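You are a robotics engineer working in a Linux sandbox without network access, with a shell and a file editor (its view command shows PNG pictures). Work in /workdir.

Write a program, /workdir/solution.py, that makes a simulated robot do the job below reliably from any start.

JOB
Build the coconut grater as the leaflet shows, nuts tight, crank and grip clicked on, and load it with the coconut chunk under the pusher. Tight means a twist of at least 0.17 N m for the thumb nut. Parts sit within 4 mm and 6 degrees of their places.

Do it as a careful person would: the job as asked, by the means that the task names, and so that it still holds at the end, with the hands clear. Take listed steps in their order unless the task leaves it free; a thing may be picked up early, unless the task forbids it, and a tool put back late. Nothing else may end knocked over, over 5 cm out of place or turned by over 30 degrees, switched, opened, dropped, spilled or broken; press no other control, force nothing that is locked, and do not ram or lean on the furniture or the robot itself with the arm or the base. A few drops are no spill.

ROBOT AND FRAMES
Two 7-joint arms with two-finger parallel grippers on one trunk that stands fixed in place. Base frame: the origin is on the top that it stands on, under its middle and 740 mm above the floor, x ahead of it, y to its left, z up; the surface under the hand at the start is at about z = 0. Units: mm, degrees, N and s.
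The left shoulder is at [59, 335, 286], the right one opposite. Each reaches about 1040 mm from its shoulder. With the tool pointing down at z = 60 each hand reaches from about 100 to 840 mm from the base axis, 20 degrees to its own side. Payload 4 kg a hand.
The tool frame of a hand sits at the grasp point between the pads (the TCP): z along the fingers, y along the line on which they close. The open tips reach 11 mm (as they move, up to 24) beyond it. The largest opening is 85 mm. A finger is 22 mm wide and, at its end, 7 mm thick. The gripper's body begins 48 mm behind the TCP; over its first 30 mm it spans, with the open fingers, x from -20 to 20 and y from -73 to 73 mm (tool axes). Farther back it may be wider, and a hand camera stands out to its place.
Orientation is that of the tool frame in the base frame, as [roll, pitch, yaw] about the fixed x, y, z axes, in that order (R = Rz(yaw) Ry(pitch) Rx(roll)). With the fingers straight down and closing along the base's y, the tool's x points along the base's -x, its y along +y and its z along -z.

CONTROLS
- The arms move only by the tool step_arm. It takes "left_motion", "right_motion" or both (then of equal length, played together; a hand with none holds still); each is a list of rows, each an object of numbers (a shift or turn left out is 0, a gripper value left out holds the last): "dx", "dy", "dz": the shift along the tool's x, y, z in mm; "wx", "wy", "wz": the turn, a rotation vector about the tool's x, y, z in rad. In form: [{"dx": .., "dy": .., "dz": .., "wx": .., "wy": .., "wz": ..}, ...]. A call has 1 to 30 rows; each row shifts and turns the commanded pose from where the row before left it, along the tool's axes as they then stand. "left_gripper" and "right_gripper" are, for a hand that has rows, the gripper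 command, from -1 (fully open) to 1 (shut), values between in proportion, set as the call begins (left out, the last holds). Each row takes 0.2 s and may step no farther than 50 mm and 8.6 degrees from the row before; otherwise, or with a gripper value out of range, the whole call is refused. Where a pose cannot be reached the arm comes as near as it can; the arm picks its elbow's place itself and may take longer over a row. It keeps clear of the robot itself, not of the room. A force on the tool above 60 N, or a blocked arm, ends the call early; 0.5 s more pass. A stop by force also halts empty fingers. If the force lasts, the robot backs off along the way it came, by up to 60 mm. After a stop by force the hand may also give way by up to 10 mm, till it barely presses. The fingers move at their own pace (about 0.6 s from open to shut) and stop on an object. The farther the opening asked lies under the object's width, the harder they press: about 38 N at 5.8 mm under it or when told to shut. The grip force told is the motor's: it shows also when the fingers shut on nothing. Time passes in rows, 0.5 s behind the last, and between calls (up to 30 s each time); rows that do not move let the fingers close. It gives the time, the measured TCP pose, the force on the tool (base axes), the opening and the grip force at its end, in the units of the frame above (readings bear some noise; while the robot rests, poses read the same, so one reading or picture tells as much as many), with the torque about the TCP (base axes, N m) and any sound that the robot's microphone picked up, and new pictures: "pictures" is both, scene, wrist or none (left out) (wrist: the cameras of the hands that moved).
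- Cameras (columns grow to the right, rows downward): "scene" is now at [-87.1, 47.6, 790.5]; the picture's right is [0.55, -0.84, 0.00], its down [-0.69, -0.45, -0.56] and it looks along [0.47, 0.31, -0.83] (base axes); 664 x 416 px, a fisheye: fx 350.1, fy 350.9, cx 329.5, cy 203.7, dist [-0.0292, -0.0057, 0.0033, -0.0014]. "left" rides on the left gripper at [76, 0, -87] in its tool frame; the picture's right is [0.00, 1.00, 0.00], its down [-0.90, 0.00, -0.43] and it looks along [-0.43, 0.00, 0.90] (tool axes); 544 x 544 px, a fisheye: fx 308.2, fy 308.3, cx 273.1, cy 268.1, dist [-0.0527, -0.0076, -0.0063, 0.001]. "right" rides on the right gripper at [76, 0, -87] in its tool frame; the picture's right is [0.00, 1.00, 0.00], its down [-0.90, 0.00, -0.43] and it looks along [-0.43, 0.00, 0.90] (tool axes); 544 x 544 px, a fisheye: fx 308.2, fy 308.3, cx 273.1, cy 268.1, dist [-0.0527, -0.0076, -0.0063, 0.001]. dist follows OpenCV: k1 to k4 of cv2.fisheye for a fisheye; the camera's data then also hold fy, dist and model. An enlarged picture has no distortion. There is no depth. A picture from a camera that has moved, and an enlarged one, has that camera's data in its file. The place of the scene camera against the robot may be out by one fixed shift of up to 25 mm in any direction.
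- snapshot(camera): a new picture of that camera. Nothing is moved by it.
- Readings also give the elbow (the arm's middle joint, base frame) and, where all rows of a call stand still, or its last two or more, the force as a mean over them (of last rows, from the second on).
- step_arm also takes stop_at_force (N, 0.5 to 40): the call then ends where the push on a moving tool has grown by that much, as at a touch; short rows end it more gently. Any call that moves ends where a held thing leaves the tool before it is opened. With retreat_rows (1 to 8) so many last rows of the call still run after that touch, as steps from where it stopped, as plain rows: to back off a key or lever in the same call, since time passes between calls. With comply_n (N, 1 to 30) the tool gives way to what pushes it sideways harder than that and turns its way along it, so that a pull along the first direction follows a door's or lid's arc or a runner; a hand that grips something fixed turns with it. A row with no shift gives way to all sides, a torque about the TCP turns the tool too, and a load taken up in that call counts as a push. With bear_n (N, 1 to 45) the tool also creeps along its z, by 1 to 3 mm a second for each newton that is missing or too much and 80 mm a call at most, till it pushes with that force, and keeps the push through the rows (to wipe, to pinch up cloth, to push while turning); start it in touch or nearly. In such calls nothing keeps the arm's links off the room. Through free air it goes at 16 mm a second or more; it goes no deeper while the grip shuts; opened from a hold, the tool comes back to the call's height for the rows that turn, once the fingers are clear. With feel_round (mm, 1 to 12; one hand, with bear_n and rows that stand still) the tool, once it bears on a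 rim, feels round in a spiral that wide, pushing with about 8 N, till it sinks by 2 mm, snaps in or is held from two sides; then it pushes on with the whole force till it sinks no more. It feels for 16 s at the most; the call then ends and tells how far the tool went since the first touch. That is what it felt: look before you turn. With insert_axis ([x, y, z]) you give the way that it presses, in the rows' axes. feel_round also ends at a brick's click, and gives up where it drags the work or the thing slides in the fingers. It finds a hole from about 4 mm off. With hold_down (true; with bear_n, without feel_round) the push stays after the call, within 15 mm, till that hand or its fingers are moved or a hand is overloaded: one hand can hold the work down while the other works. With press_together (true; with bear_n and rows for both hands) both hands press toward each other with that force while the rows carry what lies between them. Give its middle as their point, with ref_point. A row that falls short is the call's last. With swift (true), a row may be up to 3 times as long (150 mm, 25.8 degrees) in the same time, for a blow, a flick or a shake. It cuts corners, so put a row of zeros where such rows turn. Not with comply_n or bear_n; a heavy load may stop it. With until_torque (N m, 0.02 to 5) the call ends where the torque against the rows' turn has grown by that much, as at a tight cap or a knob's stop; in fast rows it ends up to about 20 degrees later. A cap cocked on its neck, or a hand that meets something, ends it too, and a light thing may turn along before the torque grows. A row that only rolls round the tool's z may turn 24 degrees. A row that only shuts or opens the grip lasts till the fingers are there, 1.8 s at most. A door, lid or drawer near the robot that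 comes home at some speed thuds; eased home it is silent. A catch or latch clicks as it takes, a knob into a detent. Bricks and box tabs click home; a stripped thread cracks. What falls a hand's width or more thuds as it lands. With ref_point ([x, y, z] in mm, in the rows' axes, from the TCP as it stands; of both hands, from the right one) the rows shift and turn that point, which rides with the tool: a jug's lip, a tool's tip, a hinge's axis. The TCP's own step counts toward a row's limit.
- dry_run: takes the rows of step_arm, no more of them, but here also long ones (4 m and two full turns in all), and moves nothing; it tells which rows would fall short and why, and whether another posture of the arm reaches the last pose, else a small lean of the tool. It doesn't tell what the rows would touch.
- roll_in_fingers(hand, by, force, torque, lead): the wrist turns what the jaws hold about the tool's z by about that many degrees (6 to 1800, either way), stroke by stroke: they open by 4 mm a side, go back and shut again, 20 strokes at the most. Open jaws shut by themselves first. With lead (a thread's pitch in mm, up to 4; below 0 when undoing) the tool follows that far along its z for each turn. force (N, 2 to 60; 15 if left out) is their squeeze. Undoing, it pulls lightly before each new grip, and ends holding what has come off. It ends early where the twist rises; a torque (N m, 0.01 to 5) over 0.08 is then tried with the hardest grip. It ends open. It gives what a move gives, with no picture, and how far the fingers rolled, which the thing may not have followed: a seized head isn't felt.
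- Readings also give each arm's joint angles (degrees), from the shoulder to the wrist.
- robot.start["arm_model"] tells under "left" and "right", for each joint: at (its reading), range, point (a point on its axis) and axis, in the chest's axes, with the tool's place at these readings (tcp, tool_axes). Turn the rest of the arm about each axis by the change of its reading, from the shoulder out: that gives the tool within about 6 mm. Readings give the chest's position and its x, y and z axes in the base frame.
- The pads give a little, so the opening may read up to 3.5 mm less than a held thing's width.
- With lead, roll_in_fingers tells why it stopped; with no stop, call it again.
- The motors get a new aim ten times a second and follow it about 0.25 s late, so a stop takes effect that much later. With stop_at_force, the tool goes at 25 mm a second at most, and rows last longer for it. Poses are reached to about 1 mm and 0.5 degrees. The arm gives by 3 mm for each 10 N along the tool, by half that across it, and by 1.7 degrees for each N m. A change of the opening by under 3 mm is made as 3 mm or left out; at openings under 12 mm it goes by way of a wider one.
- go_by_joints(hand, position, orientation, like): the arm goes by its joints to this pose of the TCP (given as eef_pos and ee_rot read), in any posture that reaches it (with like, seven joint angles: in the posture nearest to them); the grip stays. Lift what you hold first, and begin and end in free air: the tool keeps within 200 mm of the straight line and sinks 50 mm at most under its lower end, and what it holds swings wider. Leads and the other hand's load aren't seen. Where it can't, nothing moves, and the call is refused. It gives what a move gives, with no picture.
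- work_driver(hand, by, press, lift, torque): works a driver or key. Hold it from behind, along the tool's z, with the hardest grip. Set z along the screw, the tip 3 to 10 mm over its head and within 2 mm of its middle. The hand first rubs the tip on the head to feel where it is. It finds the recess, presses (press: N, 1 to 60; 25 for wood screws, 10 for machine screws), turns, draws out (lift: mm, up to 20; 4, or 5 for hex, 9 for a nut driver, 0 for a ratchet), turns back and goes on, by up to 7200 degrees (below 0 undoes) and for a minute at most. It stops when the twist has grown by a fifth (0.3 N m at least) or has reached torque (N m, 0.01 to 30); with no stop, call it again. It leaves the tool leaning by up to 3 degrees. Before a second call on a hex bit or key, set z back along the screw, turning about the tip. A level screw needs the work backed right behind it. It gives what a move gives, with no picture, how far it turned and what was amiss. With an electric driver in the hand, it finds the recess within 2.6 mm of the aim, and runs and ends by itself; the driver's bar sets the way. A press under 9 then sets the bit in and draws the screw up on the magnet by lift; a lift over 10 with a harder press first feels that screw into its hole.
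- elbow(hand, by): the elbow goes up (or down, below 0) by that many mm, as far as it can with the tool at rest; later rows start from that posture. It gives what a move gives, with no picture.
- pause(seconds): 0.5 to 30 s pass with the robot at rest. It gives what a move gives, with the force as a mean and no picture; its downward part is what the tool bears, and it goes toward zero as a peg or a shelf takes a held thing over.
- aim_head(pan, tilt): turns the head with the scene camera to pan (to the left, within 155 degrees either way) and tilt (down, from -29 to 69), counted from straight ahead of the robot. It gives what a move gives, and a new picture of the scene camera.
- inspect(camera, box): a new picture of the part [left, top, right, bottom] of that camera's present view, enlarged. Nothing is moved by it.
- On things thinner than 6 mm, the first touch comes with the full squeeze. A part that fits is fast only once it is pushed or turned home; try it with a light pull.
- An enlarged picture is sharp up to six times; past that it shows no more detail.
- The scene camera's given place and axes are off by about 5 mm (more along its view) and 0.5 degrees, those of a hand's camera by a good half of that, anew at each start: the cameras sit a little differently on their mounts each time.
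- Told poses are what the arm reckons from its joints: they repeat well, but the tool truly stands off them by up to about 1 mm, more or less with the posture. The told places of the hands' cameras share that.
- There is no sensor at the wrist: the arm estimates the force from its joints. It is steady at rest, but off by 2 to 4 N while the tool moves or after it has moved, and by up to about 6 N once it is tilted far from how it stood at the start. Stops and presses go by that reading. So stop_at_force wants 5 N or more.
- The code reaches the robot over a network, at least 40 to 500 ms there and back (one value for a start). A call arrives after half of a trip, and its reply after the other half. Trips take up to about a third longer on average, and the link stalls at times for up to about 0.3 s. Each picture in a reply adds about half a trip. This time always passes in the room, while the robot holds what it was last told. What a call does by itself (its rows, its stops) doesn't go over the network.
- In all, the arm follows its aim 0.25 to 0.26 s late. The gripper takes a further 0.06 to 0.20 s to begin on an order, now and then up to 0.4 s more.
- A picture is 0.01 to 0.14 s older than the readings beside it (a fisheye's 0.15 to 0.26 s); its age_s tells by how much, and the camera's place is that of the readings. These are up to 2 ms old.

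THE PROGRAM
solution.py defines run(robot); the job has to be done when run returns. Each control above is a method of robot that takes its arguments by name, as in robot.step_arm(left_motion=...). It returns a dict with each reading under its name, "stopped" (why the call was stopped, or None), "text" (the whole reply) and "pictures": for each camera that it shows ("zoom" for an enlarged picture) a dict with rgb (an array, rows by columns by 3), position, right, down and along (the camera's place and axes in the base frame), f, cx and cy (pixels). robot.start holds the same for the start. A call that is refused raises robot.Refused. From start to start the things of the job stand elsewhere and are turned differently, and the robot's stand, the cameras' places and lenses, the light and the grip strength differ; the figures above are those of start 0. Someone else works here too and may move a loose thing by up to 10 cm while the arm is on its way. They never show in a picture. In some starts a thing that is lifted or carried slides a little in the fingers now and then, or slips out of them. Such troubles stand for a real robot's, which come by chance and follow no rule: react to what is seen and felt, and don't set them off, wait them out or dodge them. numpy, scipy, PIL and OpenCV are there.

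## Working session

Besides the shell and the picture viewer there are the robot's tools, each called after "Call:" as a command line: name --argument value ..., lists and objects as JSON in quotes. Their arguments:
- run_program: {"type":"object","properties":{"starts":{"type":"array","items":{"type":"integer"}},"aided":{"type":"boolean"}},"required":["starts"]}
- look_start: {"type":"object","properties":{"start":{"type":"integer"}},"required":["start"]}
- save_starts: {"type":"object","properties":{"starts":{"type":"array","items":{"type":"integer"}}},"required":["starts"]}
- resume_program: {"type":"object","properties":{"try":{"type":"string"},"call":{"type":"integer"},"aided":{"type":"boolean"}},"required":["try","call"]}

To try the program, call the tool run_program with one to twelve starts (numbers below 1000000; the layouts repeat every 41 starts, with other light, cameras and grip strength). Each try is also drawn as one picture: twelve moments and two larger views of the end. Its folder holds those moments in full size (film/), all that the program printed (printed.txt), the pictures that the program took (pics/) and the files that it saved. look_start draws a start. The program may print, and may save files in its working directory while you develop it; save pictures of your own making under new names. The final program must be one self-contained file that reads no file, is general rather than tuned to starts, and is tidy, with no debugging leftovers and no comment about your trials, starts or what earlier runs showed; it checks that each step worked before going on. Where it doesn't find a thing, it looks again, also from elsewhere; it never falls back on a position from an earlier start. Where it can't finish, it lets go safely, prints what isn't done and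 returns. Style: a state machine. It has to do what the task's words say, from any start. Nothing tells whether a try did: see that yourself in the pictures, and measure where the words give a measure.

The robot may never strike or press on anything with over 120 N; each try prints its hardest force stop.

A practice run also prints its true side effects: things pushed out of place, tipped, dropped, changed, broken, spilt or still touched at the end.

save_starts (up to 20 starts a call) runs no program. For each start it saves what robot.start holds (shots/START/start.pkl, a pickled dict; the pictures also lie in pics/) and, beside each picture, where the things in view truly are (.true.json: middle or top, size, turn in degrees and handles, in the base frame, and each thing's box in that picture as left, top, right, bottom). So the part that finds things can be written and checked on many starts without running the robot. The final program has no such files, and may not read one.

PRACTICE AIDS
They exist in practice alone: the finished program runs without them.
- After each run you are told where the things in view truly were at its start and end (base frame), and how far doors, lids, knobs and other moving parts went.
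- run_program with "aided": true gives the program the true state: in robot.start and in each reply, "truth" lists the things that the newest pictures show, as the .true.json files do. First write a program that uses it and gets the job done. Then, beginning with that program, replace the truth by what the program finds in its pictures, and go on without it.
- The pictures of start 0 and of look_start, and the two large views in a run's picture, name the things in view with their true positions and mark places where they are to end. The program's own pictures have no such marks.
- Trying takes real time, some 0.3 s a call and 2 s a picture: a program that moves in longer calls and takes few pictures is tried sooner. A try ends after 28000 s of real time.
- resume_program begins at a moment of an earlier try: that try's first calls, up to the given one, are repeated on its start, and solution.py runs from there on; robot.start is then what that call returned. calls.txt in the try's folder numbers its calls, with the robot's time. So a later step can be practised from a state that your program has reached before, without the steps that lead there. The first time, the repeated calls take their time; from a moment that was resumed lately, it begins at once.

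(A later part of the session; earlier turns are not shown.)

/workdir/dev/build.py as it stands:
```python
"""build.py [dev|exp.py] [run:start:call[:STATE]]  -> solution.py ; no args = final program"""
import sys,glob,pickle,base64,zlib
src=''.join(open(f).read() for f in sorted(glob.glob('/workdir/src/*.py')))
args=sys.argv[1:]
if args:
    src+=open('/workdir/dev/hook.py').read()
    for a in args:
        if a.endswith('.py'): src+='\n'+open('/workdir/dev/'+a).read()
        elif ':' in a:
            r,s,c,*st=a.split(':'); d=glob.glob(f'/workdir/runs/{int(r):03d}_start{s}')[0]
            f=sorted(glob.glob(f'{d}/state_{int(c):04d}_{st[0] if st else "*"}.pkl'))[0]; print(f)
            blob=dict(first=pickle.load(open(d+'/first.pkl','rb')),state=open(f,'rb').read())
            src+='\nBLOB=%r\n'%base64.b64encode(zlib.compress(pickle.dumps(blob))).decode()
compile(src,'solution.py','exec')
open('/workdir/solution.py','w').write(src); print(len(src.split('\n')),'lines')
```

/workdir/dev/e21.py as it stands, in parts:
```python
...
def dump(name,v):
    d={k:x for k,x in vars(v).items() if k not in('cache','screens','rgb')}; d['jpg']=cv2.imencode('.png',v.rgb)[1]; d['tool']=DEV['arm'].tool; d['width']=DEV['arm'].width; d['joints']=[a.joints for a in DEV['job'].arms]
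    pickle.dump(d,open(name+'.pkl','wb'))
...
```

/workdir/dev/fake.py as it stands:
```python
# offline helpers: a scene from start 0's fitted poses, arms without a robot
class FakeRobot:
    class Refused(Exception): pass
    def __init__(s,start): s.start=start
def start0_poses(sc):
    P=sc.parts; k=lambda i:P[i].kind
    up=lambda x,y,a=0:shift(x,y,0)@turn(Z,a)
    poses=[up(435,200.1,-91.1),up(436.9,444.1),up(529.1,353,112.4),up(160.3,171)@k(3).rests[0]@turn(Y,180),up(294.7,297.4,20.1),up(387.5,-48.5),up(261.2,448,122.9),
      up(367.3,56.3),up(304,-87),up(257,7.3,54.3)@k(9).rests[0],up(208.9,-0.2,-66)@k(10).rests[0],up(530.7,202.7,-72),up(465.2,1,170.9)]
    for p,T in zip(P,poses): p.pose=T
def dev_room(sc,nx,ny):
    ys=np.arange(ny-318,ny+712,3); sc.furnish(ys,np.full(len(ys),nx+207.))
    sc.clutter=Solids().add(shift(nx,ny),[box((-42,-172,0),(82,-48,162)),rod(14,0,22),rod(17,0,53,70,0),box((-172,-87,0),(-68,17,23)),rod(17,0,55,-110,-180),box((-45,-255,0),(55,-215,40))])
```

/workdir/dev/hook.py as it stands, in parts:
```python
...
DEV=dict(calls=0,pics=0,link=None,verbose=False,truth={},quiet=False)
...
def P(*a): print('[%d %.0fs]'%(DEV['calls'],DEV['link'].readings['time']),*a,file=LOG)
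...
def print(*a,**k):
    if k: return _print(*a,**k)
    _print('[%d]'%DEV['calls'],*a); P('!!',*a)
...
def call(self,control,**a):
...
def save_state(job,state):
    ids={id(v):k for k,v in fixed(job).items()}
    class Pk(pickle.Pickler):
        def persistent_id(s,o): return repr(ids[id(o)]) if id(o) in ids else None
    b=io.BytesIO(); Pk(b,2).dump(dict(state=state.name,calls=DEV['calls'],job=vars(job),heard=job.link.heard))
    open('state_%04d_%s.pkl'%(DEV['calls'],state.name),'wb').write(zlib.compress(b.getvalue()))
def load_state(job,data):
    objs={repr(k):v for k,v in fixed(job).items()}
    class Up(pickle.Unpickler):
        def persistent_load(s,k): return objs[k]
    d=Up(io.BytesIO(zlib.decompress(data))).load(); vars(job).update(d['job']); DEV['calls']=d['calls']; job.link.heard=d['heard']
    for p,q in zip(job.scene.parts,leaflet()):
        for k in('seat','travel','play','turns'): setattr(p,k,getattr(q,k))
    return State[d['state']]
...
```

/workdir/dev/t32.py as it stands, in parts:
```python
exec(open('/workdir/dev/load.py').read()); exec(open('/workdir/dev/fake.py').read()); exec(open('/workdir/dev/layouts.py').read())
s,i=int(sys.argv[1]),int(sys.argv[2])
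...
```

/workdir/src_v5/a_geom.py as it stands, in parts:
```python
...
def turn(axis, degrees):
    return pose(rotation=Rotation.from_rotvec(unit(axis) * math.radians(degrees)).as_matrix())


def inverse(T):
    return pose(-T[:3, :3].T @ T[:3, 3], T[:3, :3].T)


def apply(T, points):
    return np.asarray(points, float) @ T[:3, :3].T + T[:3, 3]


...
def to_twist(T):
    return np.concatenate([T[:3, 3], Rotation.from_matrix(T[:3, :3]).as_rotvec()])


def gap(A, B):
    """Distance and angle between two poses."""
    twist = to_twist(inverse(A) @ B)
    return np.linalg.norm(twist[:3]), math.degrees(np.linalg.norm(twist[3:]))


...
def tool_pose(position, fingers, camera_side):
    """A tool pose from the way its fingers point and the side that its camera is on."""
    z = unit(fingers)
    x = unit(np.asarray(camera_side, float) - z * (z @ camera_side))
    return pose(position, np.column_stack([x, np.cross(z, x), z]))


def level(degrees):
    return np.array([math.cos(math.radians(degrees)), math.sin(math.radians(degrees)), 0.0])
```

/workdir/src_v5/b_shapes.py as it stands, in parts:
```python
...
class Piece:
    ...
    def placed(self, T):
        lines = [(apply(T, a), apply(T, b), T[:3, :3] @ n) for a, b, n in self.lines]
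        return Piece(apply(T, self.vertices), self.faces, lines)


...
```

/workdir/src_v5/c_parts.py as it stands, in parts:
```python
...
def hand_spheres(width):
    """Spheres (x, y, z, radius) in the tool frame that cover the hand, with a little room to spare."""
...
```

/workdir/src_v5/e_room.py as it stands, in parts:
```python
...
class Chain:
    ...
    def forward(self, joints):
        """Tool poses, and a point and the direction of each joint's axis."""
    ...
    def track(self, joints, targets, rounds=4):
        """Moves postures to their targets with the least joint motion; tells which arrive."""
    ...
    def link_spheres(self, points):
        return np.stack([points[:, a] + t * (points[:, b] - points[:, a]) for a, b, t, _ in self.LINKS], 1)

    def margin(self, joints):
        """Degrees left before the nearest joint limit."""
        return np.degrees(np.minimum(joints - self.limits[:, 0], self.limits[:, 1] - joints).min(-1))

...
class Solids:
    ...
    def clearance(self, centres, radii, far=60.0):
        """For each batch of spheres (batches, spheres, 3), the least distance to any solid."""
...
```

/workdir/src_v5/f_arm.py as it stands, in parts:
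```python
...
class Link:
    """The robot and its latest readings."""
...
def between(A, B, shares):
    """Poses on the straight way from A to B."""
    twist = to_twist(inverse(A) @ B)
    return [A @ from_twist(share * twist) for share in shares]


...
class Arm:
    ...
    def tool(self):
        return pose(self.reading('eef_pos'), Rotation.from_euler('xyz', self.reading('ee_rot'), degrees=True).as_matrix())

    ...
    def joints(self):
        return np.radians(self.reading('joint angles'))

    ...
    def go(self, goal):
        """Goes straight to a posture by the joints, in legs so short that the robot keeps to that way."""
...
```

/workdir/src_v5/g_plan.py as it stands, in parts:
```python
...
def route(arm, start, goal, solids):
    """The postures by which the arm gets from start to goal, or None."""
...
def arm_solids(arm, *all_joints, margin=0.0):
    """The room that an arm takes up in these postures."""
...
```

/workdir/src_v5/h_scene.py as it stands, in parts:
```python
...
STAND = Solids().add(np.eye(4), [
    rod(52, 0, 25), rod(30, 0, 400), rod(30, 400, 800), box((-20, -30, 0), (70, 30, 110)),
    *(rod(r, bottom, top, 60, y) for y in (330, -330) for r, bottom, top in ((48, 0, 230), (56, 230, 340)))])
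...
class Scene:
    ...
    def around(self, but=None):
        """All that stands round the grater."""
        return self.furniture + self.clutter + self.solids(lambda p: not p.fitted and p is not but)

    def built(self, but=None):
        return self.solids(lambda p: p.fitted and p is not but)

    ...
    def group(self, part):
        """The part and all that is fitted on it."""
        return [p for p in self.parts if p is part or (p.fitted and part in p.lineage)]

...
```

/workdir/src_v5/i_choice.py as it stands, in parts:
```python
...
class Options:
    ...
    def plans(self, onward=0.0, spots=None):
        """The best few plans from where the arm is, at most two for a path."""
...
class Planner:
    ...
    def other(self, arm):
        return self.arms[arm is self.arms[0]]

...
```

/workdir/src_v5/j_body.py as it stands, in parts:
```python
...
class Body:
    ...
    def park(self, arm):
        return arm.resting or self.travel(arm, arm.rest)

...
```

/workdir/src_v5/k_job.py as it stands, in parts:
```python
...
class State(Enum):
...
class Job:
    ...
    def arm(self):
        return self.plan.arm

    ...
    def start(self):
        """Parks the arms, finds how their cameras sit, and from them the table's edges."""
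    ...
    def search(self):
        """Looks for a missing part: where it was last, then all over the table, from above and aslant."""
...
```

```bash
cd /workdir && ls runs/040_start12 | grep -v -e '^L' -e '^R' -e state_ ; sed -n 640,646p runs/040_start12/calls.txt | cut -c1-300; ls runs/040_start12/pics | tail -3; cat runs/040_start12/pics/$(ls runs/040_start12/pics | grep json | tail -2 | head -1) | head -c 600; cat dev/load.py; cat src/h2_survey.py | sed -n 1,213p
```

```text
calls.txt
film
film.png
first.pkl
log.txt
pics
printed.txt
solution.py
640 1377.7 s step_arm
641 1379.6 s step_arm
642 1384.5 s step_arm
643 1384.7 s inspect
644 1389.9 s inspect
645 1395.3 s inspect
646 1400.5 s inspect
705_zoom.png
706_scene.json
706_scene.png
{"position": [335.6, -115.0, 206.1], "right": [-0.7971, 0.0353, -0.6029], "down": [-0.3253, 0.816, 0.4778], "along": [0.5088, 0.5769, -0.639], "f": 1139.1, "cx": 295.0, "cy": 108.2, "age_s": 0.192}import glob,pickle,json,time,sys,os
for f in sorted(glob.glob('/workdir/src/*.py')): exec(compile(open(f).read(),f,'exec'))
from PIL import Image
np.set_printoptions(precision=2,suppress=True,linewidth=200)
def overlay(view,items,up=1,col=(0,0,255)):
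    im=cv2.resize(view.rgb,None,fx=up,fy=up,interpolation=cv2.INTER_CUBIC)
    for shape,T in items:
        p,_,s=shape.outline(apply(inverse(T),view.eye),900); w=apply(T,p); w=w[unhidden(w,view.eye,view.screens)]
        for u in (view.project(w)+0.5)*up-0.5:
            if 0<=u[0]<im.shape[1]-1 and 0<=u[1]<im.shape[0]-1: im[int(round(u[1])),int(round(u[0]))]=col
    return im
def sheet(ims,fn,cols=4,size=544):
    ims=[cv2.resize(i,(size,size),interpolation=cv2.INTER_AREA) if i.shape[:2]!=(size,size) else i for i in ims]
    while len(ims)%cols: ims.append(ims[0]*0)
    Image.fromarray(np.vstack([np.hstack(ims[i:i+cols]) for i in range(0,len(ims),cols)])).save(fn)
def loadview(fn):
    v=View.__new__(View); vars(v).update(pickle.load(open(fn,'rb'))); v.cache={}; return v
def show(T):
    return '%s rpy%s'%(T[:3,3].round(1),Rotation.from_matrix(T[:3,:3]).as_euler('xyz',degrees=True).round(1))
def rpy(p,a): return pose(p,Rotation.from_euler('xyz',a,degrees=True).as_matrix())
# ----------------------------------------------------------------------------
# Reading the table from wide pictures: its edges, and what stands on it.
# ----------------------------------------------------------------------------

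CELL = 3.0
GRID = np.stack(np.meshgrid(np.arange(-45, 780, CELL), np.arange(-720, 780, CELL), [0.0], indexing='ij'), -1)[:, :, 0]


def disc(radius):
    return cv2.getStructuringElement(cv2.MORPH_ELLIPSE, (2 * round(radius) + 1,) * 2)


def shadow(view, bodies):
    """The pixels that convex bodies, each given by its corners, cover."""
    mask = np.zeros(view.rgb.shape[:2], np.uint8)
    for corners in bodies:
        cv2.fillConvexPoly(mask, cv2.convexHull(np.clip(view.project(corners), -2000, 2000).round().astype(np.int32)), 1)
    return mask


class Overview:
    """A wide picture, sorted into wood, sharp edges, other colours, and what cannot be seen."""

    def __init__(self, view, robot):
        self.view = view
        robot = [body for body in robot if ((body - view.eye) @ view.pose[:3, 2] > 20).all()]
        blind = cv2.dilate(shadow(view, view.screens), disc(9)) | cv2.dilate(shadow(view, robot), disc(3))
        columns, rows = np.meshgrid(*(np.arange(n) for n in view.size))
        self.seen = (blind == 0) & (np.hypot(columns - view.centre[0], rows - view.centre[1]) < 0.85 * view.focal[0])
        tone = view.smooth(0.9)
        light, red, yellow = tone.transpose(2, 0, 1)
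        brownish = self.seen & (red > 12) & (yellow > 22)
        wood = np.median(tone[brownish if brownish.any() else self.seen], 0)
        self.wooden = self.seen & (yellow > 0.68 * wood[2]) & (np.abs(red - wood[1]) < 25) & (light > wood[0] - 75)
        self.foreign = self.seen & ((yellow < 0.32 * wood[2]) | (red < wood[1] - 35))
        gx, gy = (cv2.Sobel(tone, cv2.CV_32F, *order, scale=0.25) for order in ((1, 0), (0, 1)))
        slope = np.sqrt((gx ** 2 + gy ** 2).sum(2)) * self.seen
        self.edginess = slope / max(np.median(slope[self.wooden]), 2.2)

    def at(self, image, points):
        """The image's values where these points appear, and zero beyond its border."""
        pixels = self.view.project(points).round().astype(int)
        u, v = np.moveaxis(np.clip(pixels, 0, self.view.size - 1), -1, 0)
        return image[v, u] * self.view.shows(pixels)

    def things(self, area, known=()):
        """Numbers the patches of the grid at which the picture shows something other than the known bodies."""
        unknown = cv2.dilate(shadow(self.view, known), disc(4)) == 0
        edginess = self.at(self.edginess * unknown, GRID) * area
        mask = (edginess > 2.9) | (self.at(self.foreign & unknown, GRID) & area)
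        mask = binary_fill_holes(cv2.morphologyEx(mask.astype(np.uint8), cv2.MORPH_CLOSE, disc(2)))
        count, labels = cv2.connectedComponents(cv2.morphologyEx(mask.astype(np.uint8), cv2.MORPH_OPEN, disc(1)))
        return labels * (np.bincount(labels[edginess > 4], minlength=count) >= 7)[labels]

    def blobs(self, area, known):
        """The table points of each unknown thing, the largest first."""
        labels = self.things(area, known)
        return sorted((GRID[labels == k] for k in np.unique(labels) if k), key=len, reverse=True)


def table_edges(overviews):
    """The ys from the table's right edge to its left, and for each the x at which the leaflets stand."""
    xs, ys = GRID[:, 0, 0], GRID[0, :, 1]
    seen, wooden = (np.array([o.at(getattr(o, layer), GRID) for o in overviews]) for layer in ('seen', 'wooden'))
    top = cv2.morphologyEx(wooden.any(0).astype(np.uint8), cv2.MORPH_OPEN, disc(2))
    _, labels, stats, _ = cv2.connectedComponentsWithStats(top)
    top = labels == 1 + stats[1:, cv2.CC_STAT_AREA].argmax()
    agreed = top & (wooden == seen).all(0)
    columns = np.flatnonzero(agreed[xs < 540].sum(0) > 20)
    columns = np.arange(columns[0], columns[-1] + 1)
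    fronts = median_filter((top * xs[:, None]).max(0)[columns], 71, mode='reflect')
    return ys[columns], np.minimum(fronts, np.median(fronts) + 30)


def heights(overviews, area):
    """For every third grid point, how high something may stand there and yet hide no bare wood in any picture."""
    levels = np.arange(4, 200, 12)
    points = GRID[::3, ::3, None] + levels[:, None] * Z
    bare, covered = np.zeros((2, *points.shape[:3]), int)
    for overview in overviews:
        eye = overview.view.eye
        things = cv2.dilate((overview.things(area) > 0).astype(np.uint8), disc(1)) > 0
        beyond = eye + (points - eye) * eye[2] / (eye[2] - points[..., 2:])
        i, j = np.moveaxis(np.clip(np.round((beyond - GRID[0, 0])[..., :2] / CELL), 0, np.subtract(area.shape, 1)), -1, 0).astype(int)
        bare += (overview.at(overview.wooden, GRID) & ~things)[i, j]
        covered += things[i, j]
    solid = 4 * bare <= covered
    return np.cumprod(solid, 2).sum(2) * 12.0 * (covered[..., 0] >= 2)


def boxes_round(height):
    """A few boxes that hold all that a map of heights shows."""
    cells = GRID[::3, ::3]
    found = []
    for floor, ceiling in ((0, 40), (40, 90), (90, np.inf)):
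        count, labels = cv2.connectedComponents(binary_opening(height > floor, np.ones((2, 2))).astype(np.uint8), connectivity=4)
        for k in range(1, count):
            points = cells[labels == k]
            top = min(np.percentile(height[labels == k], 90) + 4, ceiling)
            found.append(box(points.min(0) + (-8, -8, floor), points.max(0) + (8, 8, top)))
    return found


# ----------------------------------------------------------------------------
# Telling which part an enlarged picture shows, and how it lies.
# ----------------------------------------------------------------------------

@dataclass(eq=False)
class Sighting:
    """A part as seen; a merit of one is as good a match as can be expected.

    share: how much of the blob it accounts for. rivals: poses on other sides that match nearly as well.
    """
    kind: Kind
    pose: np.ndarray
    merit: float = 0.0
    share: float = 0.0
    rivals: list = field(default_factory=list)

    @property
    def middle(self):
        return apply(self.pose, self.kind.shape.middle)

    def clashes(self, other):
        """Tells whether the two would stand in one another."""
        balls = cover(self.kind.solids, self.pose)
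        return Solids().add(other.pose, other.kind.solids).clearance(balls[None, :, :3], 0.4 * balls[:, 3])[0] < 0


def looks(view, colour, points):
    """Tells which of the points may have that colour."""
    light, red, yellow = view.sample(view.project(points), 0.9).T
    light = light - np.median(view.smooth(0.9)[::8, ::8, 0])
    pale = (red > -8) & (red < 24) & (yellow < 28) & (light > -45)
    return {'green': red < -8, 'white': pale, 'steel': pale,
            'brass': ((yellow > 45) & (light > -70)) | (pale & (light > 25)),
            'wood': (red > 12) & (red < 48) & (yellow > 26) & (yellow < 60) & (light > -60),
            'brown': (red > 25) & (yellow < 50)}[colour]


def merit_of(view, kind, T, score):
    """Joins the match of a part's edges with that of its colours."""
    points = kind.shape.skin(apply(inverse(T), view.eye))
    points = points[view.shows(view.project(apply(T, points))) & unhidden(apply(T, points), view.eye, view.screens)]
    if len(points) < 40:
        return 0.0
    right = np.zeros(len(points), bool)
    for colour, start in kind.paints:
        right = np.where(points[:, 2] >= start, looks(view, colour, apply(T, points)), right)
    return score / kind.par * min(right.mean() / (0.25 if colour == 'steel' else 0.45), 1)


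def on_table(kind, T, slack, turn_slack):
    """The spread for locate of a part that lies on the table."""
    return slack, slack, 0.5, 0, 0, 0 if kind.turned and abs(T[2, 2]) > 0.99 else turn_slack


def placements(view, kind, rest, blob):
    """The best few poses of a kind of part, resting that way, to account for a blob."""
    shape = kind.shape
    pitch = 2 * CELL if shape.radius > 60 else CELL
    around = np.concatenate([blob, *(blob + 9 * level(a) for a in range(0, 360, 60))])
    cells = np.unique(np.round(around / pitch), axis=0) * pitch
    spots = (view.eye + (cells - view.eye) * (1 - apply(rest, shape.middle)[2] / view.eye[2])) * (1, 1, 0)
    spots = np.roll(spots[np.linalg.norm(spots - spots.mean(0), axis=1).argsort()], len(spots) // 2, 0)
    lever = np.linalg.norm(apply(rest, shape.corners)[:, :2], axis=1).max()
    period = 360 / len(kind.symmetries) if abs(rest[2, 2]) > 0.99 else 360
    count = 1 if kind.turned and period < 360 else math.ceil(math.radians(period) * lever / (1.3 * pitch))
    best, chosen = [], []
    for yaw in np.arange(count) * period / count:
        poses = np.tile(turn(Z, yaw) @ rest, (len(spots), 1, 1))
        poses[:, :3, 3] += spots
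        merit = scan(view, shape, poses, 0.6 * pitch, 110)
        best.append((merit.max(), poses[merit.argmax()]))
    best.sort(key=lambda entry: -entry[0])
    for merit, T in best:
        if len(chosen) < 3 and merit > 0.85 * best[0][0] and all(gap(T, other)[1] > 25 for other in chosen):
            chosen.append(T)
    return chosen, 0.7 * pitch, math.degrees(0.7 * pitch / lever)


def recognise(view, blob, wanted):
    """The sighting that best accounts for a blob, from pairs of a kind and a way to rest."""
    blob = blob[view.shows(view.project(blob))]
    sightings = []
    for kind, rest in wanted if len(blob) else ():
        corners = apply(rest, kind.shape.corners)[:, :2]
        coloured = sum(looks(view, colour, blob).sum() for colour, _ in kind.paints) * CELL ** 2
        if coloured < 0.1 * ConvexHull(corners).volume or np.ptp(blob, axis=0).max() < 0.4 * np.ptp(corners, axis=0).max():
            continue
        poses, slack, turn_slack = placements(view, kind, rest, blob)
        tried = []
        for T in poses:
            T, score = locate([view], kind.shape, T, on_table(kind, T, slack, turn_slack), seeds=2)
            covered = cv2.dilate(shadow(view, [apply(T, kind.shape.corners)]), disc(6 * view.scale(T[:3, 3])))
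            share = covered[tuple(view.project(blob).astype(int).T[::-1])].mean()
            tried.append(Sighting(kind, T, merit_of(view, kind, T, score) * min(0.6 + 1.3 * share, 1), share))
        sightings += sorted(tried, key=lambda s: s.merit)[-1:]
    best = max(sightings, key=lambda s: s.merit + 0.1 * s.share + 0.001 * s.kind.shape.radius, default=None)
    if best:
        best.rivals = [s.pose for s in sightings if s is not best and s.kind is best.kind and s.merit > best.merit - 0.2]
    return best


def preference(view, shape, A, B):
    """By how many mm of edge the picture speaks for pose A and against pose B."""
    matches = [match_edges(view, shape, T, 0.8, 900) for T in (A, B)]
    pixels = [view.project(apply(T, m.points)) for T, m in zip((A, B), matches)]
    apart = np.linalg.norm(pixels[0][:, None] - pixels[1], axis=2) / matches[0].scale
    votes = [((m.weights - 0.45) * (apart.min(1 - k) > 1.6)).sum() for k, m in enumerate(matches)]
    return votes[0] - votes[1]
```

```bash
cd /workdir && python3 - <<'E'
s=open('dev/hook.py').read()
s=s.replace("job=vars(job),heard=job.link.heard))","job=vars(job),heard=job.link.heard,readings={k:v for k,v in job.link.readings.items() if k not in('pictures','text')}))")
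s=s.replace("DEV['calls']=d['calls'];","DEV['calls']=d['calls']; DEV['readings']=d.get('readings');")
open('dev/hook.py','w').write(s)
E
cat > dev/e22.py <<'E'
class DevJob(Job):
    def approach(self):
        for pl in self.plans[:16]:
            T=pl.arm.chain.forward(pl.first[None])[0][0]
            P('plan',pl.arm.side,'%.1f'%pl.price,np.degrees(pl.first).round(),T[:3,3].round(),T[:3,2].round(2).tolist(),T[:3,0].round(2).tolist())
        pl=self.plans[0]; arm=pl.arm; other=self.body.other(arm)
        P('other',np.degrees(other.joints).round(),other.resting,'own',np.degrees(arm.joints).round())
        self.body.park(other)
        solids=self.scene.around()+self.scene.built()+arm_solids(other,other.joints)
        way=route(arm,arm.joints,pl.first,solids)
        for q in way:
            ok=arm.go(q); T=arm.chain.forward(q[None])[0][0]
            P('go',ok,np.degrees(q).round(),T[:3,3].round(),'now',np.degrees(arm.joints).round(),arm.tool[:3,3].round())
            if not ok: break
        for name,qs in (('goal',[pl.first]),('legs',np.linspace(arm.joints,q,5)[1:])):
            rows=[];A=arm.tool
            for qq in qs:
                B=arm.chain.forward(qq[None])[0][0]; rows.append(dict(zip(('dx','dy','dz','wx','wy','wz'),to_twist(inverse(A)@B).tolist()))); A=B
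            P(name,self.link.robot.dry_run(**{arm.side+'_motion':rows})['text'][:600])
        self.link.call('snapshot',camera='scene')
        return State.DONE
E
python3 dev/build.py dev e22.py 40:13:142:CHOOSE
```

```text
/workdir/runs/040_start13/state_0142_CHOOSE.pkl
2642 lines
```

Call:
resume_program --try "040_start13" --call 142 --aided true

```text
start 13: the program ran to its end; ended at 359 s after 5 calls; force stops 0; side effects: none; picture: runs/041_start13/film.png
truly, at the start (base frame, mm): green grater base middle [446.0, 331.0, 23.0], turned -91.0 degrees; white catch bowl middle [415.0, 515.0, 21.0], turned -169.0 degrees; square post middle [526.0, 466.0, 51.0], turned 96.0 degrees; lock pin middle [361.0, 27.0, 9.0], turned -163.0 degrees; drum cradle middle [125.0, 470.0, 35.0], turned 28.0 degrees; grater drum middle [502.0, 116.0, 46.0], turned -81.0 degrees; feed hood middle [188.0, 277.0, 39.0], turned 137.0 degrees; coconut chunk middle [420.0, 177.0, 12.0], turned 54.0 degrees; wooden pusher middle [219.0, 93.0, 35.0], turned 175.0 degrees; thumb nut middle [145.0, 104.0, 12.0], turned -134.0 degrees; thumb nut middle [477.0, 195.0, 12.0], turned -132.0 degrees; grater crank middle [467.0, 10.0, 11.0], turned 69.0 degrees; crank grip middle [546.0, 232.0, 11.0], turned -78.0 degrees; coconut grater leaflet middle [684.0, 330.0, 133.0], turned -90.0 degrees; rusty cone middle [450.0, -70.0, 26.0], turned -90.0 degrees; brass top nut middle [380.0, -70.0, 11.0], turned -90.0 degrees
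truly, at the end (base frame, mm): green grater base middle [446.0, 331.0, 23.0], turned -91.0 degrees; white catch bowl middle [449.0, 366.0, 37.0], turned -171.0 degrees; square post middle [446.0, 292.0, 67.0], turned 89.0 degrees; lock pin middle [437.0, 291.0, 32.0], turned -91.0 degrees; drum cradle middle [125.0, 470.0, 35.0], turned 28.0 degrees; grater drum middle [502.0, 116.0, 46.0], turned -81.0 degrees; feed hood middle [188.0, 277.0, 39.0], turned 137.0 degrees; coconut chunk middle [420.0, 177.0, 12.0], turned 54.0 degrees; wooden pusher middle [219.0, 93.0, 35.0], turned 175.0 degrees; thumb nut middle [145.0, 104.0, 12.0], turned -134.0 degrees; thumb nut middle [477.0, 195.0, 12.0], turned -132.0 degrees; grater crank middle [467.0, 10.0, 11.0], turned 69.0 degrees; crank grip middle [546.0, 232.0, 11.0], turned -78.0 degrees; coconut grater leaflet middle [684.0, 330.0, 133.0], turned -90.0 degrees; brass top nut middle [380.0, -70.0, 11.0], turned -90.0 degrees; rusty cone middle [450.0, -70.0, 26.0], turned -90.0 degrees
```

```bash
cd /workdir && cut -c1-420 runs/041_start13/log.txt; ls runs/041_start13/pics | tail -3
```

```text
[142 356s] CHOOSE  
[142 356s] APPROACH drum cradle 
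[142 356s] plan right 9.9 [ 69.  60. -20.  51.  -1.  49.  42.] [144. 434. 130.] [-0.22, 0.42, -0.88] [-0.41, 0.78, 0.47]
[142 356s] plan right 10.0 [ 76.  58.  -0.  52. -23.  51.  53.] [144. 433. 130.] [-0.22, 0.42, -0.88] [-0.41, 0.78, 0.47]
[142 356s] plan right 10.3 [  69.   60.  -20.   51.   -1.   49. -138.] [144. 434. 130.] [-0.22, 0.42, -0.88] [0.41, -0.78, -0.47]
[142 356s] plan right 10.3 [  76.   58.   -0.   52.  -23.   51. -127.] [144. 433. 130.] [-0.22, 0.42, -0.88] [0.41, -0.78, -0.47]
[142 356s] other [  2. -15.   1.  68.   0.  92.  -0.] True own [ 69.  57.  -2.  45.  18.  72. 105.]
[142 356s] REFUSED go_by_joints it found no way there; nothing moved
[142 356s] go False [ 69.  60. -20.  51.  -1.  49.  42.] [144. 434. 130.] now [ 69.  57.  -2.  45.  18.  72. 105.] [375. 291. 148.]
[142 356s] goal right hand would fall short: row 1 (row 1: the arm would meet the robot's body; short by 6.0 mm and 2.0 degrees; no clear posture reaches the last pose from here; it does with the tool turned by [5.0, 13.0, 5.0] degrees about the base axes)
[142 356s] legs right hand would fall short: row 4 (row 4: the arm would meet the robot's body; short by 5.0 mm and 2.0 degrees; no clear posture reaches the last pose from here; it does with the tool turned by [5.0, 13.0, 5.0] degrees about the base axes)
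[143 356s] end; cpu 0 s
[144 356s] audit bowl[-2,2,0] y-80 t0 post[-1,1,0] y-180 t0 pin[0,-2,1] y0 t3 cradle ? drum ? hood ? nut ? nut ? crank ? grip ? chunk ? pusher ?
178_scene.png
179_scene.json
179_scene.png
```

```bash
cd /workdir && cat > dev/e23.py <<'E'
class DevJob(Job):
    def approach(self):
        rng=np.random.default_rng(1); out=[]; arm=self.arms[1]; other=self.arms[0]
        def batch(n,lo,hi):
            got=0
            while got<n:
                p=rng.uniform(lo,hi); z=apply(turn(level(rng.uniform(0,360)),rng.uniform(0,50)),-Z)
                B=tool_pose(p,z,level(rng.uniform(0,360))); A=arm.tool
                if gap(A,B)[1]>150: continue
                q=arm.joints[None]; ok=True; qs=[]
                for T in between(A,B,np.linspace(0.1,1,10)):
                    q,arr,links=arm.chain.track(q,T[None],6); ok&=bool(arr[0]) and arm.chain.margin(q)[0]>4; qs.append(q[0])
                if not ok: continue
                hs=hand_spheres(arm.width)
                c=min(STAND.clearance(placed(hs,B[None]),hs[:,3],200)[0],STAND.clearance(links,arm.chain.radii,200)[0])
                if not -12<c<55: continue
                got+=1
                t=self.link.robot.dry_run(right_motion=[dict(zip(('dx','dy','dz','wx','wy','wz'),to_twist(inverse(A)@B).tolist()))])['text']
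                out.append(dict(A=A,B=B,qs=np.array(qs),text=t,width=arm.width,other=other.joints))
        batch(220,(60,150,20),(260,560,170))
        self.body.park(arm)
        batch(200,(40,-180,20),(220,180,170))
        batch(80,(80,-450,20),(300,-180,170))
        pickle.dump(out,open('dry.pkl','wb'))
        return State.DONE
E
python3 dev/build.py dev e23.py 40:13:142:CHOOSE
```

```text
/workdir/runs/040_start13/state_0142_CHOOSE.pkl
2646 lines
```

Call:
resume_program --try "040_start13" --call 142

```text
start 13: the program ran to its end; ended at 563 s after 503 calls; force stops 0; side effects: none; picture: runs/042_start13/film.png
truly, at the start (base frame, mm): green grater base middle [446.0, 331.0, 23.0], turned -91.0 degrees; white catch bowl middle [415.0, 515.0, 21.0], turned -169.0 degrees; square post middle [526.0, 466.0, 51.0], turned 96.0 degrees; lock pin middle [361.0, 27.0, 9.0], turned -163.0 degrees; drum cradle middle [125.0, 470.0, 35.0], turned 28.0 degrees; grater drum middle [502.0, 116.0, 46.0], turned -81.0 degrees; feed hood middle [188.0, 277.0, 39.0], turned 137.0 degrees; coconut chunk middle [420.0, 177.0, 12.0], turned 54.0 degrees; wooden pusher middle [219.0, 93.0, 35.0], turned 175.0 degrees; thumb nut middle [145.0, 104.0, 12.0], turned -134.0 degrees; thumb nut middle [477.0, 195.0, 12.0], turned -132.0 degrees; grater crank middle [467.0, 10.0, 11.0], turned 69.0 degrees; crank grip middle [546.0, 232.0, 11.0], turned -78.0 degrees; coconut grater leaflet middle [684.0, 330.0, 133.0], turned -90.0 degrees; rusty cone middle [450.0, -70.0, 26.0], turned -90.0 degrees; brass top nut middle [380.0, -70.0, 11.0], turned -90.0 degrees
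truly, at the end (base frame, mm): green grater base middle [446.0, 331.0, 23.0], turned -91.0 degrees; white catch bowl middle [449.0, 366.0, 37.0], turned -171.0 degrees; square post middle [446.0, 292.0, 67.0], turned 89.0 degrees; lock pin middle [437.0, 291.0, 32.0], turned -91.0 degrees; drum cradle middle [125.0, 470.0, 35.0], turned 28.0 degrees; grater drum middle [502.0, 116.0, 46.0], turned -81.0 degrees; feed hood middle [188.0, 277.0, 39.0], turned 137.0 degrees; coconut chunk middle [420.0, 177.0, 12.0], turned 54.0 degrees; wooden pusher middle [219.0, 93.0, 35.0], turned 175.0 degrees; thumb nut middle [145.0, 104.0, 12.0], turned -134.0 degrees; thumb nut middle [477.0, 195.0, 12.0], turned -132.0 degrees; grater crank middle [467.0, 10.0, 11.0], turned 69.0 degrees; crank grip middle [546.0, 232.0, 11.0], turned -78.0 degrees
```

```bash
cd /workdir && cat > dev/t33.py <<'E'
exec(open('/workdir/dev/load.py').read()); exec(open('/workdir/dev/fake.py').read())
import re,collections
link=Link(FakeRobot(pickle.load(open('shots/13/start.pkl','rb')))); arm=Arm(link,'right'); left=Arm(link,'left')
D=pickle.load(open('runs/042_start13/dry.pkl','rb'))
print(collections.Counter(re.sub(r'[-\d.]+','#',d['text'])[:130] for d in D).most_common(8))
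for name,sl in(('left shoulder',slice(0,220)),('pole',slice(220,420)),('own',slice(420,500))):
    rows=[]
    for d in D[sl]:
        hs=hand_spheres(d['width']); tools,pts,_=arm.chain.forward(d['qs']); links=arm.chain.link_spheres(pts)
        h=STAND.clearance(placed(hs,tools),hs[:,3],200); l=STAND.clearance(links,arm.chain.radii,200)
        m=re.search(r'short by ([\d.]+)',d['text'])
        rows.append((h[-1],l[-1],min(h.min(),l.min()),'body' in d['text'],'no clear posture' in d['text'],'short' in d['text']))
    R=np.array(rows,float); print(name)
    for lo in range(-12,56,6):
        k=(R[:,2]>=lo)&(R[:,2]<lo+6); kh=k&(R[:,0]<R[:,1]); kl=k&~kh
        print(' ',lo,'hand n%d body%d none%d short%d'%(kh.sum(),*R[kh,3:].sum(0)),'| links n%d body%d none%d short%d'%(kl.sum(),*R[kl,3:].sum(0)))
E
OMP_NUM_THREADS=1 python3 dev/t33.py
```

```text
[('every row is in reach', 466), ("right hand would fall short: row # (row #: the arm would meet the robot's body; short by # mm and # degrees; no clear posture reac", 14), ("right hand would fall short: row # (row #: the arm would meet the robot's body; short by # mm and # degrees; another posture of th", 11), ('right hand would fall short: row # (row #: the arm would meet the other arm; short by # mm and # degrees; no clear posture reaches', 8), ('right hand would fall short: row # (row #: the arm would meet the other arm; short by # mm and # degrees; another posture of the a', 1)]
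left shoulder
  -12 hand n8 body3 none7 short7 | links n3 body0 none1 short1
  -6 hand n11 body6 none7 short7 | links n6 body0 none0 short0
  0 hand n10 body2 none3 short3 | links n6 body0 none0 short0
  6 hand n15 body1 none1 short1 | links n10 body0 none0 short0
  12 hand n8 body0 none0 short0 | links n5 body0 none0 short0
  18 hand n9 body0 none0 short0 | links n8 body0 none0 short0
  24 hand n6 body0 none0 short0 | links n4 body0 none0 short0
  30 hand n6 body0 none0 short0 | links n6 body0 none0 short0
  36 hand n17 body0 none0 short0 | links n4 body0 none0 short0
  42 hand n10 body0 none0 short0 | links n5 body0 none0 short0
  48 hand n5 body0 none0 short0 | links n41 body0 none0 short0
  54 hand n1 body0 none0 short0 | links n6 body0 none0 short0
pole
  -12 hand n7 body0 none0 short0 | links n6 body0 none0 short0
  -6 hand n8 body0 none0 short0 | links n6 body0 none0 short0
  0 hand n2 body0 none0 short0 | links n5 body0 none0 short0
  6 hand n4 body0 none0 short0 | links n3 body0 none0 short0
  12 hand n5 body0 none0 short0 | links n4 body0 none0 short0
  18 hand n8 body0 none0 short0 | links n6 body0 none0 short0
  24 hand n6 body0 none0 short0 | links n2 body0 none0 short0
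  30 hand n5 body0 none0 short0 | links n2 body0 none0 short0
  36 hand n7 body0 none0 short0 | links n0 body0 none0 short0
  42 hand n9 body0 none0 short0 | links n1 body0 none0 short0
  48 hand n11 body0 none0 short0 | links n55 body0 none0 short0
  54 hand n0 body0 none0 short0 | links n12 body0 none0 short0
own
  -12 hand n0 body0 none0 short0 | links n1 body0 none0 short0
  -6 hand n0 body0 none0 short0 | links n0 body0 none0 short0
  0 hand n2 body1 none1 short1 | links n1 body0 none0 short0
  6 hand n1 body0 none0 short0 | links n1 body0 none0 short0
  12 hand n0 body0 none0 short0 | links n0 body0 none0 short0
  18 hand n3 body0 none0 short0 | links n1 body0 none0 short0
  24 hand n3 body0 none0 short0 | links n2 body0 none0 short0
  30 hand n2 body0 none0 short0 | links n1 body0 none0 short0
  36 hand n6 body0 none0 short0 | links n1 body0 none0 short0
  42 hand n6 body0 none0 short0 | links n2 body0 none0 short0
  48 hand n3 body0 none0 short0 | links n27 body0 none0 short0
  54 hand n1 body0 none0 short0 | links n15 body0 none0 short0
```

```bash
cd /workdir && cat >> dev/t33.py <<'E'
print()
out=[]
for d in D[:220]+D[420:]:
    hs=hand_spheres(d['width']); c=placed(hs,d['B'][None])[0]
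    r=np.minimum(np.hypot(c[:,0]-60,c[:,1]-330),np.hypot(c[:,0]-60,c[:,1]+330))-hs[:,3]+np.maximum(c[:,2]-340,0); k=r.argmin()
    m=re.search(r'short by ([\d.]+)',d['text'])
    if r[k]<66 or 'no clear' in d['text']: out.append((round(c[k,2]),round(r[k]),hs[k,:3].round().astype(int).tolist(),m.group(1) if m and 'no clear' in d['text'] else 'ok'))
print(sorted(out))
E
OMP_NUM_THREADS=1 python3 dev/t33.py | tail -1 | sed 's/), /)\n/g' | tr -d "'()" | paste - - - | column -t -s$'\t'
```

```text
bash: column: command not found
```

```bash
cd /workdir && OMP_NUM_THREADS=1 python3 dev/t33.py | tail -1 | tr -d "' "
```

```text
[(31,36,[-7,20,19],27.0),(42,43,[7,-20,19],22.0),(43,57,[-7,-20,19],ok),(100,66,[-6,60,-78],ok),(104,47,[6,37,-23],17.0),(106,57,[-6,60,-78],ok),(112,41,[88,0,-104],ok),(126,63,[6,-60,-78],ok),(128,46,[88,0,-104],ok),(132,47,[7,-20,19],13.0),(134,53,[7,-20,19],9.0),(135,53,[-6,-60,-78],3.0),(140,53,[-38,0,-105],ok),(148,56,[88,0,-104],ok),(152,53,[88,0,-104],ok),(153,65,[88,0,-104],ok),(155,43,[88,0,-104],ok),(159,44,[88,0,-104],ok),(162,47,[64,-24,-158],ok),(163,51,[6,-60,-78],8.0),(165,41,[88,0,-104],166.0),(171,54,[6,37,-23],4.0),(171,62,[6,60,-78],ok),(174,54,[88,0,-104],ok),(175,65,[64,24,-158],ok),(177,54,[88,0,-104],ok),(179,60,[88,0,-104],ok),(180,50,[88,0,-104],ok),(182,51,[64,24,-158],ok),(184,62,[88,0,-104],ok),(186,59,[-6,-60,-78],ok),(190,50,[64,24,-158],ok),(190,59,[64,24,-158],ok),(194,38,[64,-24,-158],30.0),(195,58,[6,-60,-78],ok),(196,59,[88,0,-104],ok),(197,37,[64,24,-158],67.0),(197,43,[-6,-60,-78],29.0),(203,45,[64,-24,-158],ok),(205,57,[-6,60,-78],ok),(207,50,[6,60,-78],3.0),(209,57,[64,24,-158],ok),(209,64,[64,24,-158],ok),(217,44,[6,60,-78],25.0),(219,64,[-38,0,-105],ok),(221,57,[6,-60,-78],ok),(223,48,[-6,-60,-78],3.0),(229,41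,[6,60,-78],11.0),(237,45,[64,24,-158],44.0),(238,56,[88,0,-104],ok),(238,59,[88,0,-104],ok),(239,63,[64,24,-158],ok),(245,94,[0,0,-155],10.0),(248,63,[-38,0,-105],ok),(255,51,[64,-24,-158],ok),(261,44,[88,0,-104],ok),(268,59,[88,0,-104],ok),(269,62,[64,24,-158],11.0),(270,63,[64,24,-158],ok),(274,60,[64,24,-158],ok),(280,62,[88,0,-104],ok),(290,45,[64,-24,-158],14.0),(296,59,[0,0,-155],ok),(308,46,[64,-24,-158],40.0)]
```

```bash
cd /workdir && for f in runs/039_start*/log.txt runs/040_start*/log.txt; do awk -v f=$f '/ LIFT /{l=$2; n=$4" "$5} /left the tool|has left the fingers/{print substr(f,6,12), n, "lift@" l, $2, substr($0, index($0,"]")+2, 95)}' $f; done; echo; grep -h -A12 "ALIGN lock pin" runs/040_start{0,7,22,1}/log.txt | grep -E "ALIGN|locate (pin|base)|!!|RELEASE" | cut -c1-130 | sed 's/  */ /g'
```

```text
039_start0/l lock pin lift@359s] 363s]   step right 9 {} [161.3, 182.4, 174.1] F [-0.3, -1.0, -0.7] w 0.0 28.6 ['heard: thud', 'stoppe
039_start9/l lock pin lift@461s] 465s]   step right 9 {} [218.9, -17.4, 156.0] F [-0.4, -0.2, -0.7] w 0.0 34.8 ['stopped in row 5 (rig
040_start0/l crank grip lift@1047s] 1111s]   step right 14 {'t_force': 25} [448.4, 58.9, 140.0] F [1.3, -1.8, -0.7] w 0.0 30.5 ['heard: th
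040_start0/l crank grip lift@1157s] 1166s]   go right dq 24 off 9.0 [  2.  47. -48.  96.  12.  54.  29.] [372.2, -11.2, 118.9] ['heard: th
040_start22/ crank  lift@1077s] 1088s]   go left dq 22 off 3.2 [ 41.  34.  -0.  95. -24.  85. -30.] [216.6, 19.9, 206.8] ['heard: thud
040_start9/l thumb nut lift@675s] 679s]   step left 9 {} [379.3, 14.9, 163.5] F [-0.9, 1.2, -1.1] w 0.0 33.1 ['stopped in row 5 (left h
040_start9/l crank  lift@1245s] 1248s]   step right 9 {} [159.8, 67.4, 144.4] F [0.0, -0.5, 0.2] w 0.0 31.6 ['stopped in row 4 (right 
040_start9/l pusher  lift@1454s] 1458s]   step left 8 {} [412.5, -104.1, 166.8] F [0.7, 2.9, 0.2] w 0.0 35.4 ['stopped in row 4 (left h

[161 363s] ALIGN lock pin right 2.0 [0.25, 0.0, -0.97]
[162 363s] locate base 0.73 d[-0.3 -3.8 -0.2] r[-0. -0. 0.] err[-1.2 -0.8 -0.3] y-91.0 t0 #72
[163 363s] locate pin 0.87 d[-0.3 -1.2 -0. ] r[0. 0.4 0.3] err[ 2.7 -0.7 -0.6] y-91.0 t1 #73
[163 363s] locate base 0.70 d[0.7 0.8 0.2] r[0.1 0. 0.1] err[-0.5 -0. -0.1] y-91.0 t0 #74
[165 365s] locate base 0.72 d[-0.4 -0.1 -0. ] r[ 0. -0. 0.] err[-0.9 -0.1 -0.2] y-91.0 t0 #75
[166 368s] !! insert: the lock pin stopped 48 mm short of its seat
[169 372s] locate pin 0.92 d[-0.8 0.3 -1.1] r[0.3 3. 0.3] err[ 1.8 -0.8 0.1] y-92.0 t3 #76
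[173 381s] ALIGN lock pin right 3.3 [0.31, -0.01, -0.95]
[174 381s] locate base 0.79 d[ 3.4 -0. 0.4] r[ 0. -0. -0.1] err[ 2.5 -0.1 0.2] y-91.0 t0 #77
[175 381s] locate pin 0.83 d[ 0.5 0. -0.1] r[ 0.2 -0.7 -0. ] err[ 2.1 -1.3 -0.4] y-92.0 t0 #78
[175 381s] locate base 0.82 d[-0.2 0. -0. ] r[-0.1 -0. -0. ] err[ 2.3 -0. 0.2] y-91.0 t0 #79
[177 383s] locate base 0.75 d[-3. 0.1 -0.2] r[ 0. -0. 0.2] err[-0.6 0. 0. ] y-91.0 t0 #80
[179 390s] RELEASE lock pin 
[184 396s] locate pin 0.73 d[-0.3 -0.3 0.7] r[ 0.5 -0.7 -0.3] err[ 1.5 -0.2 -0.6] y-91.0 t3 #81
[137 312s] ALIGN lock pin left 4.6 [0.01, 0.0, -1.0]
[138 312s] locate base 0.74 d[-1.1 0.2 -0.1] r[ 0. -0. 0.1] err[-1.6 1.1 0.1] y-92.0 t0 #68
[139 312s] locate pin 0.81 d[-0.3 -0.1 0.2] r[ 0. -0.3 -0.1] err[ 2. 0.4 -2.8] y-92.0 t5 #69
[139 312s] locate base 0.75 d[ 0.1 -0.1 -0.1] r[-0.1 -0. 0.2] err[-1.6 1. 0.1] y-92.0 t0 #70
[141 314s] locate base 0.75 d[ 2.9 -0.4 0.1] r[ 0. -0. -0.4] err[1.3 0.6 0.2] y-92.0 t0 #71
[142 316s] !! insert: the lock pin stopped 48 mm short of its seat
[145 320s] locate pin 0.85 d[ 0.6 0.1 -0.3] r[0.2 0. 0.5] err[ 2.7 -0.2 -4.7] y-91.0 t8 #72
[146 322s] ALIGN lock pin left 3.9 [0.0, -0.01, -1.0]
[147 322s] locate base 0.67 d[ 0.6 -0.4 0. ] r[-0. -0. -0.5] err[1.9 0.2 0.2] y-92.0 t0 #73
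[148 322s] locate pin 0.86 d[-0.3 -0.6 0.3] r[-0.1 -1.6 0.4] err[ 2.1 0.1 -3.6] y-92.0 t8 #74
[148 322s] locate base 0.68 d[ 0.2 -0. -0. ] r[ 0. 0. -0.1] err[2.1 0.2 0.2] y-92.0 t0 #75
[150 324s] locate base 0.74 d[-0.9 0.1 0. ] r[-0. 0. 0.6] err[1.2 0.3 0.2] y-92.0 t0 #76
[151 326s] !! insert: the lock pin stopped 50 mm short of its seat
[154 330s] locate pin 0.95 d[-0.3 0.2 -0. ] r[-0.4 -1.5 -0.2] err[ 2.3 -0.5 -3.7] y-94.0 t7 #77
[181 387s] ALIGN lock pin right 2.0 [0.26, -0.01, -0.97]
[182 387s] locate base 0.62 d[-2.4 0.2 -0. ] r[-0. 0. 0.3] err[-1.2 0.5 0.2] y-92.0 t0 #83
[183 387s] locate pin 0.95 d[-1. -1.1 -0.4] r[ 0.2 -0.1 0. ] err[-0.1 -0.3 -1.3] y-92.0 t0 #84
[183 387s] locate base 0.63 d[-0.3 0. -0. ] r[-0. 0. -0.] err[-1.5 0.6 0.2] y-92.0 t0 #85
[185 389s] locate base 0.70 d[-3.4 -2.2 -0.5] r[-0. -0. 0.5] err[-4.9 -1.6 -0.3] y-92.0 t0 #86
[185 389s] !! insert: the base has moved
[188 393s] locate pin 0.98 d[-0.1 -0.2 0. ] r[0.1 0.3 0.3] err[-0.1 -0.9 -0.7] y-92.0 t1 #87
[190 398s] ALIGN lock pin right 2.9 [0.27, -0.02, -0.96]
[191 398s] locate base 0.70 d[ 2.1 2. -0. ] r[ 0. -0. -0.6] err[-2.8 0.4 -0.3] y-92.0 t0 #88
[192 398s] locate pin 0.96 d[-0.5 -0.1 0.3] r[ 0.1 -0.1 0.1] err[-0.4 -0.6 -0.7] y-92.0 t1 #89
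[192 398s] locate base 0.68 d[-0.5 -0. -0.1] r[-0. -0.1 0. ] err[-3.4 0.4 -0.4] y-92.0 t0 #90
[194 401s] locate base 0.72 d[-0.3 -1.1 -0.1] r[0. 0. 0.2] err[-3.7 -0.7 -0.5] y-92.0 t0 #91
[195 406s] RELEASE lock pin 
[200 412s] locate pin 0.73 d[-0.1 -0.2 0.1] r[ 0.1 0.2 -0. ] err[-1.1 -0.7 -1.8] y-91.0 t3 #92
[168 404s] ALIGN lock pin right 4.3 [0.02, 0.0, -1.0]
[169 404s] locate base 0.76 d[-1.7 -3.5 0.1] r[-0. 0. 0.5] err[-1.7 -0.8 -1.1] y-105.0 t0 #75
[170 404s] locate pin 0.89 d[ 0.4 -0.9 -1.1] r[0.3 0.9 0.6] err[ 0.5 -0.6 -0.1] y-105.0 t3 #76
[170 404s] locate base 0.84 d[-0.1 0.1 0. ] r[-0. -0. 0.] err[-1.9 -0.7 -1.1] y-105.0 t0 #77
[172 407s] locate base 0.84 d[-0.5 0.6 -0.1] r[-0. 0. -0.1] err[-2.4 -0.1 -1.1] y-105.0 t0 #78
[173 410s] !! insert: the lock pin stopped 50 mm short of its seat
[176 415s] locate pin 0.86 d[-0.6 -0.5 -0.2] r[ 0.6 1.2 -0.6] err[-0.9 -1.7 0.3] y-106.0 t1 #79
[177 416s] ALIGN lock pin right 2.8 [0.05, -0.01, -1.0]
[178 416s] locate base 0.81 d[ 0.1 -0.2 0.2] r[0. 0. 0.3] err[-2.3 -0.3 -0.9] y-105.0 t0 #80
[179 416s] locate pin 0.80 d[-0.1 1.1 0.2] r[0.2 0.2 0.1] err[-0.9 -0.3 -1.1] y-105.0 t1 #81
[179 416s] locate base 0.87 d[-0.1 -0.2 -0. ] r[-0. -0. -0.] err[-2.4 -0.4 -0.9] y-105.0 t0 #82
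[181 419s] locate base 0.83 d[ 0.5 0.4 -0.1] r[ 0. 0. -0.2] err[-2. -0. -1.] y-105.0 t0 #83
[183 426s] RELEASE lock pin 
[188 433s] locate pin 0.75 d[-1.1 -0.3 0.8] r[-2.7 0.8 1.5] err[ 0.9 -1. -1.7] y-105.0 t3 #84
[142 341s] ALIGN lock pin right 1.8 [0.06, -0.25, -0.97]
[143 341s] locate base 0.66 d[-0.5 -1.3 0.4] r[ 0. -0. 0.] err[ 0.5 -1.4 0.3] y-166.0 t0 #68
[144 341s] locate pin 0.91 d[ 0.3 -0.2 0.6] r[-0. 0.2 -0.4] err[ 1. -1.3 -0.4] y-166.0 t0 #69
[144 341s] locate base 0.69 d[ 0.4 -0.1 0.1] r[ 0. -0.1 -0.1] err[ 0.8 -1.5 0.4] y-166.0 t0 #70
[146 343s] locate base 0.73 d[-0. -0.7 -0.1] r[ 0. -0. 0.1] err[ 0.8 -2.1 0.3] y-166.0 t0 #71
[148 350s] RELEASE lock pin 
[153 356s] locate pin 0.86 d[ 0.1 1.9 -1. ] r[-0. -0.4 0. ] err[ 1.6 -2. -2.1] y-166.0 t3 #72
```

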